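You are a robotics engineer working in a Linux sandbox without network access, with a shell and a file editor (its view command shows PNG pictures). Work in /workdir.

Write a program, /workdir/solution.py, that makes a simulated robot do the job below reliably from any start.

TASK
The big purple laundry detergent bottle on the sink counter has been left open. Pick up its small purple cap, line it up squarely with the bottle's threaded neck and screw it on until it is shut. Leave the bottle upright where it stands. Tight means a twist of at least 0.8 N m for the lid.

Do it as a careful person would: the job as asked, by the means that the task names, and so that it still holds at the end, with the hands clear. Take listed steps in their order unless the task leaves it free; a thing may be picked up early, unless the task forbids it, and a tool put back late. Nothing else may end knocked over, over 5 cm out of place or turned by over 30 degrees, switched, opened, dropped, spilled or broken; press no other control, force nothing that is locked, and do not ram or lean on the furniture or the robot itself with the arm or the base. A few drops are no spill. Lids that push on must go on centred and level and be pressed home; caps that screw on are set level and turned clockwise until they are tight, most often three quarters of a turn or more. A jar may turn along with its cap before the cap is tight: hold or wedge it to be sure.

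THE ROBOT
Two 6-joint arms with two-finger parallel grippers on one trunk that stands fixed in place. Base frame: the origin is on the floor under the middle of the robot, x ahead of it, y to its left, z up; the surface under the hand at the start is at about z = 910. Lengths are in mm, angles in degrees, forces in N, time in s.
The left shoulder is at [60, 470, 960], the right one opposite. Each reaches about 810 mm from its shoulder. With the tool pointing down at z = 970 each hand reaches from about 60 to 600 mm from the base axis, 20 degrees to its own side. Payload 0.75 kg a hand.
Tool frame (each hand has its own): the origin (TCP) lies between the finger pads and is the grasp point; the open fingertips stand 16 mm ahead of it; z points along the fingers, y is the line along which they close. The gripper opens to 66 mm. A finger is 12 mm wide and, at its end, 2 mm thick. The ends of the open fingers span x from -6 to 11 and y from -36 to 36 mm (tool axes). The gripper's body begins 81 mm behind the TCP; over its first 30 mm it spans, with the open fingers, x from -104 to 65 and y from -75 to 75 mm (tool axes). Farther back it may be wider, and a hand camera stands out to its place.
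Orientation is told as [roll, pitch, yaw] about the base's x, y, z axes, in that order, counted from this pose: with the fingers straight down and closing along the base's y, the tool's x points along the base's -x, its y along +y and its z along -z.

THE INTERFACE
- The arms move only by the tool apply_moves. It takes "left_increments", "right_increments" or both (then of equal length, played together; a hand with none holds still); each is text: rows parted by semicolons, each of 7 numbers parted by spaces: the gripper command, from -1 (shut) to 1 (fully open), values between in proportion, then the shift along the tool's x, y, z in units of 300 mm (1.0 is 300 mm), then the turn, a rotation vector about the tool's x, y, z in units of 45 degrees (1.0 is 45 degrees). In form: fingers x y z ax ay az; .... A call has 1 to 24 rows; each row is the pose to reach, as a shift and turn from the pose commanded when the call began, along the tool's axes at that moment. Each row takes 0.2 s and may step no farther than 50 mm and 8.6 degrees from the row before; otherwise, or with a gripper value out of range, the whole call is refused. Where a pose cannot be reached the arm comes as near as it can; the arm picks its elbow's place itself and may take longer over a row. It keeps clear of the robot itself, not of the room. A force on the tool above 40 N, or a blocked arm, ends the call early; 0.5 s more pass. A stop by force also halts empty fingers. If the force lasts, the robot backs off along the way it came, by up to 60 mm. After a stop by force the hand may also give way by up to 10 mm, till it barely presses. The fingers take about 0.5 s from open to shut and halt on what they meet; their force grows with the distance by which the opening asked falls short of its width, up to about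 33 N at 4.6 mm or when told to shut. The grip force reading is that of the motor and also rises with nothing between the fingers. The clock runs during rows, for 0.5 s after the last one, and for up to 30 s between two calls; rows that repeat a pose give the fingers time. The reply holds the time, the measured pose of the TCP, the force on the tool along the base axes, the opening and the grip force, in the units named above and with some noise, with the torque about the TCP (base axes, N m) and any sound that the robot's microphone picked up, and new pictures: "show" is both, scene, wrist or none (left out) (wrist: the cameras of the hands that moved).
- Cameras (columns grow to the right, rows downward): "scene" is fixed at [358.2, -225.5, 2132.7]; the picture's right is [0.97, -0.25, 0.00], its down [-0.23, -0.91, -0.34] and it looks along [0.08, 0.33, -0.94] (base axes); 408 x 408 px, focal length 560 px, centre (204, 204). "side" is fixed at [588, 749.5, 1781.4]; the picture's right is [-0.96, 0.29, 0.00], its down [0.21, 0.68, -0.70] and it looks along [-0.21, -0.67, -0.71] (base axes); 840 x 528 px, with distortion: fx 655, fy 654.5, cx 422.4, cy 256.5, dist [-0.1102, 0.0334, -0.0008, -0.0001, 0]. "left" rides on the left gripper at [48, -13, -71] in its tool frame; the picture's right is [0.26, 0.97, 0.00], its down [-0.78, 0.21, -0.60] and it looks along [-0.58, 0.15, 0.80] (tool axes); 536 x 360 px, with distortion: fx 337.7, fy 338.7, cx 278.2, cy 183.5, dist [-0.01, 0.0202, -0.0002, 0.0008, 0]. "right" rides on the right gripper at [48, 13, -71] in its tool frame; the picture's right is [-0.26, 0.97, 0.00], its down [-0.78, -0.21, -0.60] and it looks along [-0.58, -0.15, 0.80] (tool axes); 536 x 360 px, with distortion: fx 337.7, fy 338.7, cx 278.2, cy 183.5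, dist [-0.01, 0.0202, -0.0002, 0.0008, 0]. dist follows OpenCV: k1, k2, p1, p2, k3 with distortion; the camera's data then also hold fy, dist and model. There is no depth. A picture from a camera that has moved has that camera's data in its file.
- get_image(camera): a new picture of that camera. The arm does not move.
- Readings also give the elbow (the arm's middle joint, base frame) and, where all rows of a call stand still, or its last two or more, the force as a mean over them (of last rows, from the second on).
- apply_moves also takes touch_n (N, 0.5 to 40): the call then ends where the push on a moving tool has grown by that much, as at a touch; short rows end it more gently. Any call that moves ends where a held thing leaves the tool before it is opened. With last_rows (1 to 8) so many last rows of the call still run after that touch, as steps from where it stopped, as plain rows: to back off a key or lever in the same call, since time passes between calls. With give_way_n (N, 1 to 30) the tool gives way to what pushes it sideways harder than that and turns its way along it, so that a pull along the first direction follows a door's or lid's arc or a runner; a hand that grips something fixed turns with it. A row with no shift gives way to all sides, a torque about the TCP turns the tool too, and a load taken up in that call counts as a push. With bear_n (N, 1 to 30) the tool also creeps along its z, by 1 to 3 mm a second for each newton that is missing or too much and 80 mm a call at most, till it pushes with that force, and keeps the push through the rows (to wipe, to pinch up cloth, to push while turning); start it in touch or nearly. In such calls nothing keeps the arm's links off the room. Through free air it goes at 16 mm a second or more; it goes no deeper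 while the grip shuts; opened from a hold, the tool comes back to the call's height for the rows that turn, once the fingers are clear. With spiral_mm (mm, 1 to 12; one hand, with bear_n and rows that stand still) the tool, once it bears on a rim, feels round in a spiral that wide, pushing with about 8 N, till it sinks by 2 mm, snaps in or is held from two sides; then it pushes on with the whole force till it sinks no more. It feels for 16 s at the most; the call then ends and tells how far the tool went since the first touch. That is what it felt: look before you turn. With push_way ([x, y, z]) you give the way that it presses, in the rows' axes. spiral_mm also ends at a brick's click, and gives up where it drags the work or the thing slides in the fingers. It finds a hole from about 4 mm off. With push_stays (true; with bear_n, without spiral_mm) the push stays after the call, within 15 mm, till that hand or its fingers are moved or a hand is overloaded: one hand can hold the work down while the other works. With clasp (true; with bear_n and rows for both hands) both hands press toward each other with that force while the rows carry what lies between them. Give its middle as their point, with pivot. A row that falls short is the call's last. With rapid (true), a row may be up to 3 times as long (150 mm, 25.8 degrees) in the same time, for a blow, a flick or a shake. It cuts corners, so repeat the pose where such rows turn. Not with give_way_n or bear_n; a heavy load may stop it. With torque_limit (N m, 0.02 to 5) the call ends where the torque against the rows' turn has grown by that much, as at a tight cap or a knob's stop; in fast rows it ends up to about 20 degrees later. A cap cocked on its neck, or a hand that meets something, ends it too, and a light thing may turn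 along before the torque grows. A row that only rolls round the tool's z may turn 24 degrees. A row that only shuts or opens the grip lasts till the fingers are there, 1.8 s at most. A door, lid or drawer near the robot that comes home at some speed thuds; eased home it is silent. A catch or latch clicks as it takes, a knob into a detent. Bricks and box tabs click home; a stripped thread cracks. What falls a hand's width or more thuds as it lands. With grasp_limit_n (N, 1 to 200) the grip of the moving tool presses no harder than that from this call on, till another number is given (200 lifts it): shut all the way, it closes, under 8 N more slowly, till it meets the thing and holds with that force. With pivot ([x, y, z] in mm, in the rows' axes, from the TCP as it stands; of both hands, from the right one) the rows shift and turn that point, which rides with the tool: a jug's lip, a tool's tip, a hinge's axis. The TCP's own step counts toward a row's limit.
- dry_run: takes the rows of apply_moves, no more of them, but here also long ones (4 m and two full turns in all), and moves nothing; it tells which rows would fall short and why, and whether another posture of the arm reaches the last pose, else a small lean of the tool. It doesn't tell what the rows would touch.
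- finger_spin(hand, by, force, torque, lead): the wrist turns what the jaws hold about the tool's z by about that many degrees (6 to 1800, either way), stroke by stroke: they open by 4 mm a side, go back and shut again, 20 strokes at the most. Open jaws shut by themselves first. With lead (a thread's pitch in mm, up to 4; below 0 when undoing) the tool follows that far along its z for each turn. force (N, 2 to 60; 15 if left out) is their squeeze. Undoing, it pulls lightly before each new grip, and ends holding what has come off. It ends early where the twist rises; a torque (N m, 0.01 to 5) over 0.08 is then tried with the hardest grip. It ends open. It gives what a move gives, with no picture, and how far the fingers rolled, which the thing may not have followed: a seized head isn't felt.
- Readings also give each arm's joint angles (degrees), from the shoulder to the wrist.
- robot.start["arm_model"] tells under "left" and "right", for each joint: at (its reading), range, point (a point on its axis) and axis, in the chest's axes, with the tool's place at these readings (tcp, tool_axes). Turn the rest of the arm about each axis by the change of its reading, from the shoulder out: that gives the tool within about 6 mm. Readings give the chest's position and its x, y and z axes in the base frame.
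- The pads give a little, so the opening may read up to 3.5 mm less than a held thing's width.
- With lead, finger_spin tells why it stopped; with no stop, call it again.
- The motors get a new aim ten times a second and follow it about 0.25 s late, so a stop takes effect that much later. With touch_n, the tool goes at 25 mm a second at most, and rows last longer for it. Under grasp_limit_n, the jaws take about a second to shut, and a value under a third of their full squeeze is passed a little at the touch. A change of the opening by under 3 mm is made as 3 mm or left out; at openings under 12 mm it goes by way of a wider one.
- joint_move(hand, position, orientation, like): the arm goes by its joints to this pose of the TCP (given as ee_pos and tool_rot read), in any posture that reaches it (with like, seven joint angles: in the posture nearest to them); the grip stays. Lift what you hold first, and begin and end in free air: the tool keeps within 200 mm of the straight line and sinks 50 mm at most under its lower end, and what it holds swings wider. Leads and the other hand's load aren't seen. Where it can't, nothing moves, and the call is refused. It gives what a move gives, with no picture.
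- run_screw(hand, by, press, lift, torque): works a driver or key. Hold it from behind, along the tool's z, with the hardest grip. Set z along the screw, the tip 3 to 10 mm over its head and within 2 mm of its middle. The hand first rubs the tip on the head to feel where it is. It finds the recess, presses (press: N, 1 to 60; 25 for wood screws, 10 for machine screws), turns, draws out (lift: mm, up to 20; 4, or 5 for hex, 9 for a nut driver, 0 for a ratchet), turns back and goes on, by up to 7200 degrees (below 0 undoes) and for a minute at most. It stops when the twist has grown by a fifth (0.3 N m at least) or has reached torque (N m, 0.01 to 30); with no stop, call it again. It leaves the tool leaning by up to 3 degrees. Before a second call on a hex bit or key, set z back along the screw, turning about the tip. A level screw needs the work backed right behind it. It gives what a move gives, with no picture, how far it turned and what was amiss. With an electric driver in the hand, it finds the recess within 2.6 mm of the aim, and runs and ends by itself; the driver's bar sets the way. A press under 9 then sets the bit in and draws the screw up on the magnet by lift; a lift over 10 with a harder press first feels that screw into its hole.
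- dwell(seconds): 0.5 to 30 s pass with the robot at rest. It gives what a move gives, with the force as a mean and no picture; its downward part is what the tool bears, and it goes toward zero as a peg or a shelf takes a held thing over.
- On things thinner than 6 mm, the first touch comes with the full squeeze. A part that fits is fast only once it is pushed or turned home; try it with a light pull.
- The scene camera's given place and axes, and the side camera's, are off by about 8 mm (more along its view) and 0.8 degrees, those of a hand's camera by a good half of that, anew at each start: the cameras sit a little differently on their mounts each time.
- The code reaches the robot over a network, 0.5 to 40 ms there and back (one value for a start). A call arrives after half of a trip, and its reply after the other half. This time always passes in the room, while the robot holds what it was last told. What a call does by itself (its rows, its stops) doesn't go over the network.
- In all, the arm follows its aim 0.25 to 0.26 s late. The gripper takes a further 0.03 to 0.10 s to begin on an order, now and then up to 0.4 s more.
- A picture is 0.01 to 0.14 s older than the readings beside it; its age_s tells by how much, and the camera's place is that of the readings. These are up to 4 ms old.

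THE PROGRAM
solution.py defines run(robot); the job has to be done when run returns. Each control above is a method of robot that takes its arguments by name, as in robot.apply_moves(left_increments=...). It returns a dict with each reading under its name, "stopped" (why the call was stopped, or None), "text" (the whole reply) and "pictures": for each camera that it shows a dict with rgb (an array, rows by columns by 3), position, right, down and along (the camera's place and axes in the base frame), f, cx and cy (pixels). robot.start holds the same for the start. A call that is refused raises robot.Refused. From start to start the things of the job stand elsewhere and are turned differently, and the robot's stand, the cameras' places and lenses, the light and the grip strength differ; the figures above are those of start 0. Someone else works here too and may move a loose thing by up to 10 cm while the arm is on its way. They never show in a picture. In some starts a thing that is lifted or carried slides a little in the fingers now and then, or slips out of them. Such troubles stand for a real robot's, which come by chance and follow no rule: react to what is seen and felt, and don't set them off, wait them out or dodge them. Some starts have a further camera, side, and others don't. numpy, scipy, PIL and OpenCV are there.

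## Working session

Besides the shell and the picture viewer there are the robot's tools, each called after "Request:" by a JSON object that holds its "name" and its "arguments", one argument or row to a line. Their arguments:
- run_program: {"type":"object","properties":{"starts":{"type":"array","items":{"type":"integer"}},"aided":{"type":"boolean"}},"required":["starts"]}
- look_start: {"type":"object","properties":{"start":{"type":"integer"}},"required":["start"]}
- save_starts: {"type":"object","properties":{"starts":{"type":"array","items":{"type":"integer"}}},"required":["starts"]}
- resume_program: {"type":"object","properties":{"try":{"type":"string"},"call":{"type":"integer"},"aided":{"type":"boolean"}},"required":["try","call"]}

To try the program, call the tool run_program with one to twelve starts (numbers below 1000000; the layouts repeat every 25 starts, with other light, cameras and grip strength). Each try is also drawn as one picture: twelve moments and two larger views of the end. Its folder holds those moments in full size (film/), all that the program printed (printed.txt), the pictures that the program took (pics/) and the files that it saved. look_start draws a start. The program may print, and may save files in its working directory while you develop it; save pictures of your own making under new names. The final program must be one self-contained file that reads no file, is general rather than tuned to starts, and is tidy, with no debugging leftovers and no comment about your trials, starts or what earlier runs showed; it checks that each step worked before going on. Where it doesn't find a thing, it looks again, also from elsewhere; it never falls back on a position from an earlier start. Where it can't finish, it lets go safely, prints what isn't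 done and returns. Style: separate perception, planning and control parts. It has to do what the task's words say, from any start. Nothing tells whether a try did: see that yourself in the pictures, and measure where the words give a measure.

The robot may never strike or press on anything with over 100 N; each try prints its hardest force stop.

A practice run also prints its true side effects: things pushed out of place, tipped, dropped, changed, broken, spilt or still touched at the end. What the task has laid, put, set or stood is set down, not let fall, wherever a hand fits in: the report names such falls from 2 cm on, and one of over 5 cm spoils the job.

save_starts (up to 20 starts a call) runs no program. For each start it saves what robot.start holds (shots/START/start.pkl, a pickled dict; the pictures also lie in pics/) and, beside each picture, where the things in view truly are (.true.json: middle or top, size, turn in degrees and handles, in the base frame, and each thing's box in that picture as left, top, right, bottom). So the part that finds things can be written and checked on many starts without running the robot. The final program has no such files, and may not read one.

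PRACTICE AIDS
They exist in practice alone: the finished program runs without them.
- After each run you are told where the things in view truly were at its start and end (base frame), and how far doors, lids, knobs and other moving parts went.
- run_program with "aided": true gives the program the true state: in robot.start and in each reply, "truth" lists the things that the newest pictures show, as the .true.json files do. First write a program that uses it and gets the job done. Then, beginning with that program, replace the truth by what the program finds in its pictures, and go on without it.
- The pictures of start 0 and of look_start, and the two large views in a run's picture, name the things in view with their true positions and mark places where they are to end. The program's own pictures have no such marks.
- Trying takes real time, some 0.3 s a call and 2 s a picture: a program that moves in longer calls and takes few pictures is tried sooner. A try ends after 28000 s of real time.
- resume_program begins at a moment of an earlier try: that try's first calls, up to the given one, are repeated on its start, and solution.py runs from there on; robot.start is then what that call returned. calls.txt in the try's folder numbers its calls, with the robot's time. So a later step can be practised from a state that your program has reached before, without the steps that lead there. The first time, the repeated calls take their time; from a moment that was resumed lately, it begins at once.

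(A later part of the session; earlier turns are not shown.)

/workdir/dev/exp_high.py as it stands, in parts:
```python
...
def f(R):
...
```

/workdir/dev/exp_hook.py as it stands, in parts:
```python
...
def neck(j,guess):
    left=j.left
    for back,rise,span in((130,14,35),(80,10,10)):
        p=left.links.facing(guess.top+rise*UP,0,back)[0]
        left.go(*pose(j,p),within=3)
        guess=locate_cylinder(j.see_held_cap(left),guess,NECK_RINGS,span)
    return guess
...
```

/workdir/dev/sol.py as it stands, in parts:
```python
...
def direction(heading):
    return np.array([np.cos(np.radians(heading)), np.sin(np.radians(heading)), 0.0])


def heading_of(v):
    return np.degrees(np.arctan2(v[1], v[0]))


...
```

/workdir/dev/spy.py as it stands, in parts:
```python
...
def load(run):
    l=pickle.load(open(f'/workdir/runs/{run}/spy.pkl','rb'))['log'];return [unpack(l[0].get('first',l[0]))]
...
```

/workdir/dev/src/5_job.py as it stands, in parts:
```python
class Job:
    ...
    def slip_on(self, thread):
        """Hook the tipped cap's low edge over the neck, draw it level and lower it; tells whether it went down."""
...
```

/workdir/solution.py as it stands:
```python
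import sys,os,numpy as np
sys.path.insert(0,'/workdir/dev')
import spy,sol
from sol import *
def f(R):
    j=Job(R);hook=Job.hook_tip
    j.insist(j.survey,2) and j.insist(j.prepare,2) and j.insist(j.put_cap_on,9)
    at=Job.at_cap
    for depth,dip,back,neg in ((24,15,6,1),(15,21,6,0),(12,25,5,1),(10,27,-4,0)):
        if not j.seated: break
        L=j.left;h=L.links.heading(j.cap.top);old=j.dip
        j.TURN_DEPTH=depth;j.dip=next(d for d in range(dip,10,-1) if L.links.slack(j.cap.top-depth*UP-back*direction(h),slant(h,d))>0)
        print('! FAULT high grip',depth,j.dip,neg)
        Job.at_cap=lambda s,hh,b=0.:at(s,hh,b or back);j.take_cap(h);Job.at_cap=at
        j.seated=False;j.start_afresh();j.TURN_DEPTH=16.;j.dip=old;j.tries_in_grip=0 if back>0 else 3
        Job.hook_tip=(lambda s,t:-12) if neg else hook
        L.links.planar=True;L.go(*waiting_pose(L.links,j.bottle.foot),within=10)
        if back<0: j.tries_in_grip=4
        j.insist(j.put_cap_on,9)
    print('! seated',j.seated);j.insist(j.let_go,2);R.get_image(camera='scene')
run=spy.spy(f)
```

```bash
cd /workdir; cat > dev/tol.py <<'E'
import sys,re,glob,pickle,numpy as np
sys.path.insert(0,'/workdir/dev');import sol
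rows=[]
for run in sys.argv[1:]:
  for dn in sorted(glob.glob(f'/workdir/runs/{run}_start*'),key=lambda s:int(s.split('start')[-1])):
    d=pickle.load(open(dn+'/spy.pkl','rb'));txt=open(dn+'/out.txt').read()
    for m in re.finditer(r'== (\d+) slip_on(?:(?!\n== ).)*?=> sunk (\S+) held \[\s*(\S+)[^\n]*\n=> (\d+) slip_on (\d)',txt,re.S):
        a,sunk,hx,b,ok=int(m[1]),float(m[2]),float(m[3]),int(m[4]),int(m[5]);F=d['fits'];neck=[f for f in F if f['kind']=='neck' and f['n']<=a][-1]
        c=[f for f in F if f['kind']=='cap' and a<f['n']<b and f['cam']=='left'][-1]
        B=np.r_[c['T']['laundry detergent']['centre'][:2],1162];h=sol.heading_of(B-[60,470,0]);M=np.array([sol.direction(h),sol.direction(h+90),sol.UP])
        mouth=M@(np.array(c['T']['lid']['centre'])-20*c['axis']-B-31*sol.UP);own=M@(c['top']-40*c['axis']-neck['top']-31*sol.UP)
        L=d['log'];p0=np.array(L[c['n']]['left_ee_pos']);steps=[M@(np.array(L[k]['left_ee_pos'])-p0) for k in range(c['n']+1,min(b,c['n']+3)+1) if 'left_ee_pos' in L[k]]
        rows.append((run,dn.split('start')[-1],a,ok,mouth,own,57.3*(M@c['axis'])[:2],sunk,hx,steps,np.hypot(*(B[:2]-[60,470]))))
pickle.dump(rows,open('/workdir/dev/tol.pkl','wb'))
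np.set_printoptions(precision=1,suppress=True,linewidth=200)
for r in rows:
    if not r[3]: print(r[0],r[1],r[2],'true',r[4],'err',(r[4]-r[5]),'tip',r[6],'sunk',r[7],'hx',r[8],'steps',*[s for s in r[9][:2]])
for sg in(1,-1):
  for lo,hi in((0,1),(1,2),(2,3),(3,9)):
    k=[r[3] for r in rows if lo<=abs(r[4][1]+r[9][0][1])<hi and r[6][0]*sg>7];print(sg,'aside',lo,hi,sum(k),'/',len(k),end='; ')
  print()
e=np.array([r[4]-r[5] for r in rows]);print('err mean',e.mean(0),'sd',e.std(0))
E
python3 dev/tol.py 031 037 038 039 | grep -v '^038'
```

```text
039 204 149 true [-5.7 -2.5 13.4] err [-0.2  0.6 -0.1] tip [-11.9  -0.1] sunk 0.1 hx -10.1 steps [ -0.1   0.6 -13.8] [  5.1   2.  -13.7]
039 204 249 true [-7.5 -1.  13.4] err [ 0.6 -0.7 -0.3] tip [-11.8  -0.3] sunk 0.7 hx -19.6 steps [ -0.6   0.1 -14.4] [  5.1  -0.2 -14.5]
039 204 265 true [-3.3  4.3 14.4] err [0.4 0.  0.5] tip [-12.   -0.2] sunk -5.8 hx -19.6 steps [-2.   1.9 -9.7] [ 3.5  1.9 -8.4]
039 204 280 true [-1.6 -3.8 15.5] err [1.2 0.5 0.4] tip [-12.2  -0.1] sunk -2.5 hx -16.1 steps [ -1.6   0.  -12.5] [  3.2   2.1 -12.7]
039 405 98 true [-2.8 -5.6 14.4] err [ 1.  -5.9  0.5] tip [-11.9  -0.3] sunk -0.7 hx -20.8 steps [ -0.8  -1.6 -13.1] [  4.5  -0.7 -13.4]
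039 405 116 true [-4.2 -4.3 14.4] err [ 0.5 -7.2  0.9] tip [-11.6   0.5] sunk 1.8 hx -20.9 steps [ -1.2  -0.1 -13.9] [  6.5  -1.  -16.1]
039 405 135 true [-4.3 -6.9 16.5] err [ 1.  -3.9  1.3] tip [-12.1  -0.1] sunk 2.1 hx -18.1 steps [  1.6   4.2 -17.2] [  7.3   3.9 -17.5]
039 405 192 true [-1.7 -3.  16.5] err [-3.5 -1.9  2.2] tip [12.2 -0.2] sunk -2.2 hx -11.9 steps [ -3.2  -1.  -10.9] [-10.4  -0.2 -12. ]
039 405 209 true [8.1 3.3 9.1] err [ 0.4 -0.1  2. ] tip [ 6.2 -0.2] sunk 1.8 hx -5.6 steps [ 3.7 -0.4 -9.6] [ -3.8  -0.9 -11. ]
039 406 214 true [ 6.3  3.  14.3] err [ 1.2  0.4 -0. ] tip [9.8 0.4] sunk 0.6 hx -26.7 steps [ -0.9  -0.  -15.1] [ -7.3  -0.5 -14.9]
039 406 352 true [ 0.8  1.7 13.4] err [ 2.5  0.9 -0. ] tip [-11.6  -0.1] sunk -5.6 hx -29.6 steps [-0.5  0.4 -9.1] [ 3.5  0.8 -8.1]
039 406 371 true [-5.   1.9 15.4] err [3.5 1.1 1.3] tip [-11.7  -0.3] sunk 1.2 hx -29.8 steps [ -0.6   0.7 -16.3] [  5.5   0.1 -15.5]
039 406 390 true [-1.1  5.2 12.4] err [ 1.8  0.7 -0.2] tip [-11.7  -0.1] sunk -6.2 hx -29.8 steps [-0.8  0.7 -7.9] [ 3.3  0.8 -6.6]
039 406 406 true [ 0.2 -3.5 15.4] err [2.7 0.1 0.8] tip [-11.8   0.6] sunk -5.4 hx -29.9 steps [ -0.8   0.7 -10.6] [ 3.5  1.4 -9.5]
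039 411 130 true [-4.7  2.2 13.4] err [0.5 0.3 0.7] tip [-11.5  -0. ] sunk -4.3 hx -10.4 steps [ -1.5   0.2 -12.7] [ 8.2  0.6 -8.7]
039 420 58 true [ 5.6  0.6 15.5] err [-0.2  1.7  0.6] tip [12.6  0.2] sunk 0.0 hx -29.7 steps [ -2.2   0.5 -15.2] [ -8.9  -1.5 -15. ]
039 424 121 true [-3.8  3.  14.4] err [1.4 0.6 0.5] tip [-11.9  -0.4] sunk 1.2 hx -15.8 steps [ -2.1   1.6 -13.4] [  6.7  -0.5 -15.4]
1 aside 0 1 29 / 29; 1 aside 1 2 14 / 15; 1 aside 2 3 7 / 8; 1 aside 3 9 2 / 4; 
-1 aside 0 1 18 / 19; -1 aside 1 2 4 / 6; -1 aside 2 3 2 / 7; -1 aside 3 9 2 / 8; 
err mean [ 0.3 -0.2  0.3] sd [1.1 1.3 0.7]
```

```bash
cd /workdir; ls; ls dev; wc -l dev/src/*; cat dev/build.sh
```

```text
dev
pics
runs
shots
solution.py
start0
__pycache__
bt.py
bt2.pkl
bt2.py
build.sh
capfit.py
capfit2.py
clear.py
core.py
ed.py
exp_fault.py
exp_handover1.py
exp_high.py
exp_hook.py
exp_seat.py
final_036.py
fingerfit.py
fingerfit2.py
fingergeo.py
hk.sh
hover.py
kf.py
kin1.pkl
kin1.py
kin2.py
kin3.py
lagfit.py
lat.pkl
lat.py
lat2.py
lat3.py
lib.py
lp.py
ls.py
m0.png
m1.png
m2.png
mont.py
mont2.py
moved.py
o.sh
rec.py
rise.py
seq.sh
sheet.py
show.sh
showfit.py
slides.py
sol.py
spy.py
src
src_v1
src_v2
src_v3
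src_v4
src_v5
strokes.py
sum.sh
t1.py
t10.py
t2.py
t3.py
t4.py
t5.py
t6.py
t7.py
t8.py
t9.py
t_survey.py
tight.py
tol.pkl
tol.py
  110 dev/src/1_head.py
  336 dev/src/2_perception.py
  162 dev/src/3_planning.py
  194 dev/src/4_arm.py
  529 dev/src/5_job.py
 1331 total
#!/bin/bash
# build.sh [final] : dev/src -> dev/sol.py ; solution.py = spy wrapper or the pure file
cd /workdir; cat dev/src/*.py > dev/sol.py; python3 -m pyflakes dev/sol.py 2>/dev/null; python3 -c "import sys;sys.path.insert(0,'dev');import sol"
if [ "$1" = final ]; then cp dev/sol.py solution.py; else printf "import sys\nsys.path.insert(0,'/workdir/dev')\nimport spy,sol\nrun=spy.spy(sol.run)\n" > solution.py; fi
```

```bash
cd /workdir; cat dev/src/5_job.py
```

```text
class Job:
    PASSING_PLACE = np.array([390.0, -95.0, COUNTER + 320])
    CARRYING_DIP, PEERING_DIP, HOOK_TIP = 15.0, 23.0, 12
    PICK_DEPTH, TURN_DEPTH, PRESS = -3.0, 16.0, 3.0
    STAND_OFF = 55.0
    HANDLE_WINDOW = (-18.0, 28.0)
    TIGHT, ENOUGH = 1.4, 0.95

    def __init__(self, robot):
        self.robot = robot
        readings = dict(robot.start)
        self.left = Arm(robot, readings, "left")
        self.right = Arm(robot, readings, "right", planar=True)
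        self.bottle = self.cap = self.cap_place = self.clutter = None
        self.dip = self.home = self.home_yaw = self.stand = self.thread = None
        self.seated = self.braced = self.tight = self.restored = False
        self.tries_in_grip = 0
        self.sidesteps = cycle(((0, 0), (1, 0), (0, 2.5), (0, -2.5), (3.5, 0), (-3, 0), (2, 4), (2, -4)))

    # Looking

    def fixed_view(self, camera="scene"):
        return View(self.robot.get_image(camera=camera)["pictures"][camera])

    def views_of_counter(self):
        for camera in ("scene", "side"):
            if camera in self.robot.start["pictures"]:
                yield self.fixed_view(camera)
        for heading in (35, 15, 55):
            position = self.right.links.shoulder + 380 * direction(heading) + 300 * UP
            self.right.go(position, slant(heading, 65), within=8)
            yield self.right.look()

    def survey(self):
        """Find the bottle and the loose cap."""
        bottle = None
        for view in self.views_of_counter():
            bottle = bottle or find_bottle(view)
            if not bottle:
                continue
            if self.clutter is None:
                self.clutter = clutter_around(view, bottle)
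            cap = find_cap(view, bottle)
            if cap:
                self.bottle, self.cap, self.cap_place = bottle, cap, cap.mouth
                return
        raise Trouble("the cap is not to be seen" if bottle else "the bottle is not to be seen")

    def see_bottle(self, least=-180, most=179):
        """Measure the bottle, turned by least to most, from the right hand and from above; gives the latter view."""
        yaws = self.bottle.yaw + np.arange(least, most + 1, 6)
        for _ in range(3):
            aimed_at = self.bottle.foot
            self.right.go(*watch_pose(self.right.links, aimed_at), within=10)
            views = [self.right.look(), self.fixed_view()]
            bottle = fit_bottle(views, aimed_at, yaws, self.seated)
            if bottle.match < 0.6:
                self.bottle = find_bottle(views[1]) or self.bottle
                continue
            self.bottle = fit_bottle(views, bottle.foot, bottle.yaw + np.arange(-6, 7, 2), self.seated)
            if norm((bottle.foot - aimed_at) * LEVEL) < 55:
                return views[1]
        raise Trouble("the bottle is not to be seen")

    def see_held_cap(self, arm, learn=True):
        """Measure how the cap sits in the hand; gives the view."""
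        view = arm.look(learn)
        cap = fit_cylinder(view, arm.cap(), CAP_RINGS, tilt_spread=4)
        for span in (8, 22):
            if cap.seen < 0.55:
                other = locate_cylinder(view, arm.cap(), CAP_RINGS, span, tilt_spread=6)
                cap = other if other.seen > cap.seen + 0.05 else cap
        if cap.seen < 0.25 or not arm.holds_cap():
            raise Trouble(f"the cap is not to be seen in the {arm.hand} hand")
        arm.note_cap(cap)
        return view

    def see_seated_cap(self):
        view, over_bottle = self.left.look(), Cylinder(self.bottle.foot * LEVEL + self.cap.top * UP)
        for guess, span in ((self.cap, 20), (self.cap, 45), (over_bottle, 45)):
            cap = locate_cylinder(view, guess, SEATED_RINGS, span)
            if cap.seen > 0.4:
                self.cap = cap
                return
        raise Trouble("the cap is not to be seen on the bottle")

    # Bringing the cap to the bottle

    def prepare(self):
        """Measure the hands' cameras and joints."""
        for arm in (self.left, self.right):
            arm.sync()
            for dip in (35, 45, 25):
                arm.go(*arm.links.facing(rest_pose(arm.links)[0], dip), within=8)
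                if arm.calibrate():
                    break
            else:
                raise Trouble(f"the {arm.hand} camera does not show the fingers")
            arm.look()
        for swing in (28, -32, 0):
            self.left.go(*rest_pose(self.left.links, swing), within=8)
            self.left.look()

    def pick_cap(self):
        right = self.right
        for back, rise, steeper, within in ((100, 100, 12, 8), (45, 25, 0, 3), (15, 8, 0, 1.5)):
            for _ in range(3):
                aimed_at, dip = self.cap.top, picking_dip(right.links, self.cap.top)
                right.go(*right.links.facing(aimed_at + rise * UP, dip + steeper, back), within=within)
                cap = find_cap(right.look(), self.bottle, [aimed_at])
                if not cap:
                    raise Trouble("the cap is no longer where it was")
                self.cap = cap
                if norm(cap.top - aimed_at) < 0.4 * back + 6:
                    break
                right.go(right.pose()[0] * LEVEL + UP * (COUNTER + 140), within=10)
        right.go(*right.links.facing(self.cap.top - self.PICK_DEPTH * UP, dip), step=5, within=1.2)
        right.note_cap(self.cap)
        right.set_grip(-1)
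        right.move(right.pose()[0] + 14 * UP, step=2.5)
        right.move(*right.links.facing(self.cap.top + 50 * UP, dip, 20), step=10)
        if not right.holds_cap():
            raise Trouble("the cap was not picked up")

    def pass_cap(self):
        """Pass the cap from the right hand to the left, whose fingers go in flat under the right ones."""
        left, right, place = self.left, self.right, self.PASSING_PLACE
        dip = picking_dip(right.links, self.cap.top)
        outward = min(right.links.distance(place), right.links.distance(self.bottle.foot) - 170)
        below = right.links.shoulder * LEVEL + outward * direction(right.links.heading(right.pose()[0]))
        for position in (below + UP * (COUNTER + 160), below + UP * place[2], place):
            right.go(*right.links.facing(position, dip), within=8)
            if not right.holds_cap():
                raise Trouble("the cap has left the right hand")
        self.see_held_cap(right)
        cap = right.cap()
        depth = np.clip((cap.top - right.pose()[0]) @ cap.axis + 30, 24, 28)
        for back, steeper, span, within in ((62, 8, 35, 3), (32, 2, 10, 1.2), (6, 0, 8, 1.2)):
            cap = locate_cylinder(left.look(), cap, CAP_RINGS, span, tilt_spread=4)
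            if cap.seen < 0.3 or not right.holds_cap():
                raise Trouble("the cap is not to be seen in the right hand")
            position, axes = left.links.facing(cap.top - depth * cap.axis, self.CARRYING_DIP + steeper, back)
            left.go(position, tilt_onto(UP, cap.axis) @ axes, step=8, within=within)
        left.note_cap(cap)
        left.set_grip(-1)
        if not left.holds_cap():
            left.set_grip(1)
            left.move(*left.links.facing(position, self.CARRYING_DIP, 60), step=8)
            raise Trouble("the left hand missed the cap")

    def part_hands(self):
        """The right hand leaves the cap to the left, which takes it toward the bottle."""
        left, right = self.left, self.right
        right.set_grip(0.88)
        position, axes = right.pose()
        dip = np.degrees(np.arcsin(-axes[2, 2]))
        right.move(position - 25 * axes[:, 2], step=6, hold=0)
        right.go(*right.links.facing(position + 45 * UP, dip - 8, 35), step=10, within=5)
        right.go(*right.links.facing(position + 45 * UP, 42, 130), within=10)
        right.set_grip(1)
        left.go(*left.links.facing(self.PASSING_PLACE + 30 * UP, 30, 50), within=15)
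        left.go(*waiting_pose(left.links, self.bottle.foot), within=10)

    def holding(self, mouth, tip=0.0):
        """The left hand's pose that has the cap's mouth here, level or with its far edge tipped down."""
        heading, held = self.left.links.heading(mouth), self.left.held
        axes = slant(heading, self.CARRYING_DIP)
        axes = turn(tip * direction(heading + 90)) @ tilt_onto(axes @ held.axis, UP) @ axes
        return mouth - axes @ held.mouth, axes

    def hook_tip(self, thread):
        """How far to tip the cap over the neck: its far edge down if the arm reaches, else its near edge."""
        over = thread + 14 * UP + 5 * direction(self.left.links.heading(thread))
        reached = (tip for tip in range(self.HOOK_TIP, 8, -1) if self.left.links.slack(*self.holding(over, tip)) > -2)
        return next(reached, -self.HOOK_TIP)

    def find_neck(self):
        """Close in on the neck, seen past the held cap; gives the middle of the thread's top."""
        left, neck = self.left, Cylinder(self.bottle.foot * LEVEL + UP * (COUNTER + RIM_HEIGHT))
        for distance, span in ((215, 35), (160, 12)):
            for rise in (0, 5, -5):
                axes = self.holding(neck.top, self.PEERING_DIP - left.level_dip())[1]
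                left.go(*peering_pose(left.links, left.camera, left.held, axes, neck.top + rise * UP, distance),
                        within=3)
                seen = locate_cylinder(self.see_held_cap(left), neck, NECK_RINGS, span)
                if seen.seen > 0.7:
                    break
            else:
                raise Trouble("the neck is not to be seen")
            neck = seen
        return neck.top + UP * (THREAD_TOP - RIM_HEIGHT)

    def sunk(self, thread):
        """How far the held cap has gone down over the thread."""
        return thread[2] - self.left.cap().mouth[2]

    def slip_on(self, thread):
        """Hook the tipped cap's low edge over the neck, draw it level and lower it; tells whether it went down."""
        left, out = self.left, direction(self.left.links.heading(thread))
        left.go(*self.holding(thread + 20 * UP - 70 * out), within=4)
        for _ in range(4):
            tip = self.hook_tip(thread)
            beyond = 5 * np.sign(tip) * out
            left.go(*self.holding(thread + 14 * UP + beyond, tip), step=12, within=1)
            self.see_held_cap(left, learn=False)
            if norm((left.cap().mouth - thread - beyond) * LEVEL) < 1.5:
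                break
        left.move(*self.holding(thread - 5 * UP + beyond, tip), step=3, loaded=True)
        left.move(*self.holding(thread - 8 * UP - 0.4 * beyond, tip), step=1.5, loaded=True)
        if self.sunk(thread) < 1.5:
            return False
        left.move(*self.holding(thread - 16 * UP), step=1.5, loaded=True)
        if self.sunk(thread) < 6:
            return False
        left.move(*self.holding(left.cap().mouth * LEVEL + UP * (thread[2] - SEAT_DEPTH - 3)), step=3, loaded=True)
        self.see_held_cap(left, learn=False)
        return self.sunk(thread) > SEAT_DEPTH - 10

    def seat_cap(self):
        """Set the cap over the neck and leave it there; plan where the bottle can be turned and held."""
        left = self.left
        self.see_held_cap(left)
        overhead = self.see_bottle()
        thread = self.find_neck()
        if self.home is None or norm(thread - self.home) > 25:
            self.home, self.home_yaw = thread, self.bottle.yaw
            clutter = self.clutter - fit_bottle([overhead], self.bottle.foot, [self.bottle.yaw]).foot
            self.stand = thread + turning_shift(self.right.links, left.links, self.bottle.foot, clutter)
        self.dip, heading = screwing_dip(left.links, self.bottle.foot), left.links.heading(thread)
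        farther, aside = next(self.sidesteps)
        self.thread = thread + farther * direction(heading) + aside * direction(heading + 90)
        self.seated = self.slip_on(self.thread)
        if self.seated:
            self.leave_cap()
            self.see_seated_cap()
            if thread[2] - self.cap.mouth[2] > SEAT_DEPTH - 6:
                return
            self.take_cap(heading)
            self.seated = False
        raise Trouble("the cap did not go over the neck")

    def lift_off(self):
        """Take the cap that is not seated straight up from the neck, and back."""
        left, thread, self.thread = self.left, self.thread, None
        left.move(left.pose()[0] + UP * (self.sunk(thread) + 22), step=4, loaded=True)
        left.go(*self.holding(thread + 22 * UP - 100 * direction(left.links.heading(thread))), within=6)

    def put_cap_on(self):
        """Go on from wherever the cap is. When one grip fails again and again, set the cap down and pick it anew."""
        left = self.left
        if self.seated:
            return
        left.links.planar = True
        if left.holds_cap() and self.tries_in_grip >= 4:
            self.let_go()
        if not left.holds_cap():
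            self.tries_in_grip = 0
            if not self.right.holds_cap():
                self.withdraw(left, self.right)
                self.survey()
            left.go(*left.links.facing(self.PASSING_PLACE, self.CARRYING_DIP + 15, 120), within=8)
            if not self.right.holds_cap():
                self.pick_cap()
            self.pass_cap()
        if self.right.holds_cap():
            self.part_hands()
        self.tries_in_grip += 1
        self.seat_cap()

    # Turning the seated cap

    def at_cap(self, heading, back=0.0):
        return (self.cap.top - self.TURN_DEPTH * UP - back * direction(heading),
                slant(heading, self.dip + 6 * back / self.STAND_OFF))

    def hand_heading(self):
        return heading_of(self.left.pose(self.left.goal)[1][:, 1]) - 90

    def swing_to(self, heading):
        """Swing the open hand round the cap, well clear of it."""
        self.left.links.planar, now = False, self.hand_heading()
        headings = np.linspace(now, now + wrap(heading - now), 2 + int(abs(wrap(heading - now)) / 4))[1:]
        self.left.follow([self.at_cap(h, self.STAND_OFF) for h in headings])

    def take_cap(self, heading):
        left = self.left
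        self.swing_to(heading)
        for _ in range(3):
            self.see_seated_cap()
            left.go(*self.at_cap(heading, 30), step=12)
            left.go(*self.at_cap(heading), step=8, within=2)
            left.note_cap(self.cap)
            left.held.top[1] = 0
            left.set_grip(-1)
            if left.holds_cap():
                return
            self.leave_cap()
        raise Trouble("the cap could not be gripped")

    def leave_cap(self):
        left = self.left
        left.relax()
        left.set_grip(1)
        self.cap, heading = Cylinder(left.cap().top), self.hand_heading()
        left.move(left.pose()[0] - 28 * direction(heading), step=7)
        left.move(*self.at_cap(heading, self.STAND_OFF), step=12)

    def twist(self, angle, shift=np.zeros(3)):
        """Turn the gripped cap about its upright axis, anticlockwise by angle, and shift it meanwhile."""
        left = self.left
        position, axes = left.pose(left.goal)
        top = position + axes @ left.held.top
        count = 1 + int(max(abs(angle) / 2.5, norm(shift) / 3))
        turns = [(s, turn(UP * angle * s) @ axes) for s in np.arange(1, count + 1) / count]
        return left.follow([(top + shift * s - r @ left.held.top, r) for s, r in turns], loaded=True)

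    def way_to_stand(self, longest):
        way = (self.stand - self.left.cap().top) * LEVEL
        return way * min(1, longest / max(norm(way), 1e-9))

    def slide_to_stand(self, sense):
        """Slide the bottle by its gripped cap; twisted to and fro, it slides rather than tips."""
        for _ in range(6):
            way = self.way_to_stand(12)
            if norm(way) < 3:
                break
            self.twist(-10 * sense, way / 2)
            self.twist(10 * sense, way / 2)

    def swing_limit(self):
        places = (self.cap.top, self.stand * LEVEL + self.cap.top * UP)
        return min(widest_swing(self.left.links, top - self.TURN_DEPTH * UP, self.dip) for top in places)

    def stroke(self, angle):
        """One stroke of at most this angle, after which the bottle is measured again."""
        angle = np.clip(angle, -2 * self.swing_limit(), 2 * self.swing_limit())
        self.take_cap(self.left.links.heading(self.cap.top) - angle / 2)
        self.twist(angle, self.way_to_stand(0.6 * abs(angle)) - self.PRESS * UP)
        self.slide_to_stand(1 if angle > 0 else -1)
        self.leave_cap()
        self.see_bottle(min(angle, 0) - 18, max(angle, 0) + 18)

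    def present_handle(self):
        """Screw on until the bottle, which turns along once the cap is snug, offers its handle to the right hand."""
        for _ in range(20):
            angle = handle_angle(self.right.links, self.bottle)
            if not self.HANDLE_WINDOW[0] < angle < self.HANDLE_WINDOW[1]:
                self.stroke(-((angle - 5) % 360))
            elif norm((self.stand - self.cap.top) * LEVEL) > 10:
                self.stroke(-2)
            else:
                return
        raise Trouble("the handle did not come round")

    def hold_handle(self):
        right = self.right
        for _ in range(3):
            dip = holding_dip(right.links, self.bottle.handle)
            right.go(*right.links.facing(self.bottle.handle, dip, 110), within=5)
            seen = fit_bottle([right.look()], self.bottle.foot, [self.bottle.yaw], capped=True)
            handle = seen.handle if seen.match > 0.7 else self.bottle.handle
            self.braced = True
            right.set_grip(0.64)
            right.go(*right.links.facing(handle, dip, 35), within=2)
            right.go(*right.links.facing(handle, dip), step=7, within=3)
            right.set_grip(-1)
            if right.grips(HANDLE_RADIUS):
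                right.relax()
                return
            self.leave_handle()
            self.see_bottle(-30, 30)
        raise Trouble("the handle could not be gripped")

    def leave_handle(self):
        right = self.right
        right.relax()
        right.set_grip(0.64)
        position, axes = right.pose()
        right.move(position - 45 * axes[:, 2], step=8)
        right.move(position - 110 * axes[:, 2])
        right.set_grip(1)
        self.braced = False

    def idle_twists(self, headings):
        """What the left arm's own friction adds to the twist that it reads at each heading after the first."""
        twists = []
        for heading in headings:
            self.swing_to(heading)
            twists.append(self.left.reading("torque")[2])
        return np.convolve(np.pad(twists[1:], 1, "edge"), np.ones(3) / 3, "valid")

    def hard_stroke(self, heading, idle_twists, step):
        """Turn in small steps until the cap is tight, while the right hand leans against it; gives the twists."""
        left, right = self.left, self.right
        self.take_cap(heading)
        right.relax()
        rest, lean, twists = right.angles()[0], 0.0, [0.0]
        for idle in idle_twists:
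            if not self.twist(-step):
                break
            twists.append(left.reading("torque")[2] - idle)
            self.tight = np.mean(twists[-2:]) > self.TIGHT
            if self.tight:
                break
            push = np.clip(2 * (rest - right.angles()[0]), -0.8, 0.8)
            if abs(push) > 0.2 and abs(lean + push) < 5:
                ran = right.command([right.aim + np.eye(6)[0] * push * s for s in (0.5, 1, 1)])
                lean = lean + push if ran else 0.0
        left.relax()
        right.relax()
        self.leave_cap()
        return twists

    def tighten(self, step=4.0):
        """Where the fingers slip before the full twist, it will do that they keep up enough for a long way."""
        facing = self.left.links.heading(self.cap.top)
        headings = np.arange(facing + 15, facing - self.swing_limit() - 1, -step)
        idle_twists, enough = self.idle_twists(headings), 0
        for _ in range(12):
            enough += sum(twist > self.ENOUGH for twist in self.hard_stroke(headings[0], idle_twists, step))
            self.tight = self.tight or enough >= 12
            if self.tight:
                return
            if not self.right.grips(HANDLE_RADIUS):
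                raise Trouble("the handle has left the right hand")
        raise Trouble("the cap did not get tight")

    def screw_tight(self):
        if not self.tight:
            self.present_handle()
            self.hold_handle()
            self.tighten()
            self.leave_handle()

    def put_back(self):
        """Turn the bottle as it stood, by its cap, and slide it back. A cap that is not tight goes clockwise only."""
        self.free_bottle()
        self.see_bottle(-48, 24)
        for _ in range(10):
            angle = wrap(self.home_yaw - self.bottle.yaw)
            if abs(angle) <= 8:
                self.stand = self.home
                self.see_seated_cap()
                self.restored = norm((self.cap.top - self.home) * LEVEL) <= 10
                if self.restored:
                    return
            self.stroke(angle if self.tight or angle <= 8 else angle - 360)
        raise Trouble("the bottle is not back in its place")

    # The whole job

    def retreat(self, arm):
        """Take the hand up and back, then to its resting pose."""
        position, rest = arm.pose()[0], rest_pose(arm.links)
        if norm(position - rest[0]) > 40:
            arm.move(*arm.links.facing(position * LEVEL + UP * max(position[2] + 15, rest[0][2]), 35, 50))
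            arm.go(*rest, within=20)

    def withdraw(self, *arms):
        for arm in arms:
            if arm.grip < 1:
                arm.set_grip(1)
            self.retreat(arm)

    def free_bottle(self):
        if self.seated and self.left.grip < 1:
            self.leave_cap()
        if not self.seated and self.thread is not None:
            self.lift_off()
        if self.braced:
            self.leave_handle()

    def start_afresh(self):
        """After a trouble, let go of the capped bottle and find how it stands."""
        self.free_bottle()
        if self.seated:
            self.see_bottle()
            if norm((self.bottle.foot - self.cap.top) * LEVEL) > 35:
                self.cap = Cylinder(self.bottle.foot * LEVEL + self.cap.top * UP)

    def set_cap_down(self, arm):
        """Lower the loose cap onto a bare spot of the counter and let go of it there."""
        spot = bare_spot(arm.links, self.bottle.foot, self.clutter, self.cap_place)
        axes = slant(arm.links.heading(spot), max(arm.level_dip(), SETTING_DIP))
        edge = circle(arm.held.mouth, arm.held.axis, CAP_RADIUS) @ axes.T
        position, out = spot - edge.mean(0) * LEVEL - edge[:, 2].min() * UP, unit(axes[:, 2] * LEVEL)
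        arm.go(position + 320 * UP - 120 * out, axes, within=15)
        arm.go(position + 30 * UP, axes, within=4)
        arm.move(position - 6 * UP, step=4, loaded=True)
        arm.set_grip(1)
        arm.move(position - 50 * axes[:, 2], step=8)

    def insist(self, step, tries):
        """Try a step until it works; tells whether it did."""
        for attempt in range(tries):
            try:
                if attempt:
                    self.start_afresh()
                step()
                return True
            except (Trouble, self.robot.Refused) as trouble:
                print(f"Trouble: {trouble}.")
        return False

    def let_go(self):
        """Clear the hands; the one that still has the loose cap sets it down once the other is out of its way."""
        self.free_bottle()
        other, last = (self.left, self.right) if self.right.holds_cap() else (self.right, self.left)
        self.withdraw(other)
        if last.holds_cap():
            self.retreat(last)
            self.set_cap_down(last)
        self.withdraw(last)

    def do(self):
        """Do the job; gives what is left undone."""
        if self.insist(self.survey, 2) and self.insist(self.prepare, 2) and self.insist(self.put_cap_on, 16):
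            self.insist(self.screw_tight, 3)
            self.insist(self.put_back, 3)
        clear = self.insist(self.let_go, 3)
        checks = {"the cap is not on the bottle": self.seated, "the cap is not tight": self.tight,
                  "the bottle is not as it stood": self.restored or not self.seated,
                  "the hands are not clear": clear}
        return [fault for fault, good in checks.items() if not good]


def run(robot):
    undone = Job(robot).do()
    print(f"Not done: {'; '.join(undone)}." if undone else "The cap is screwed on tight.")
```

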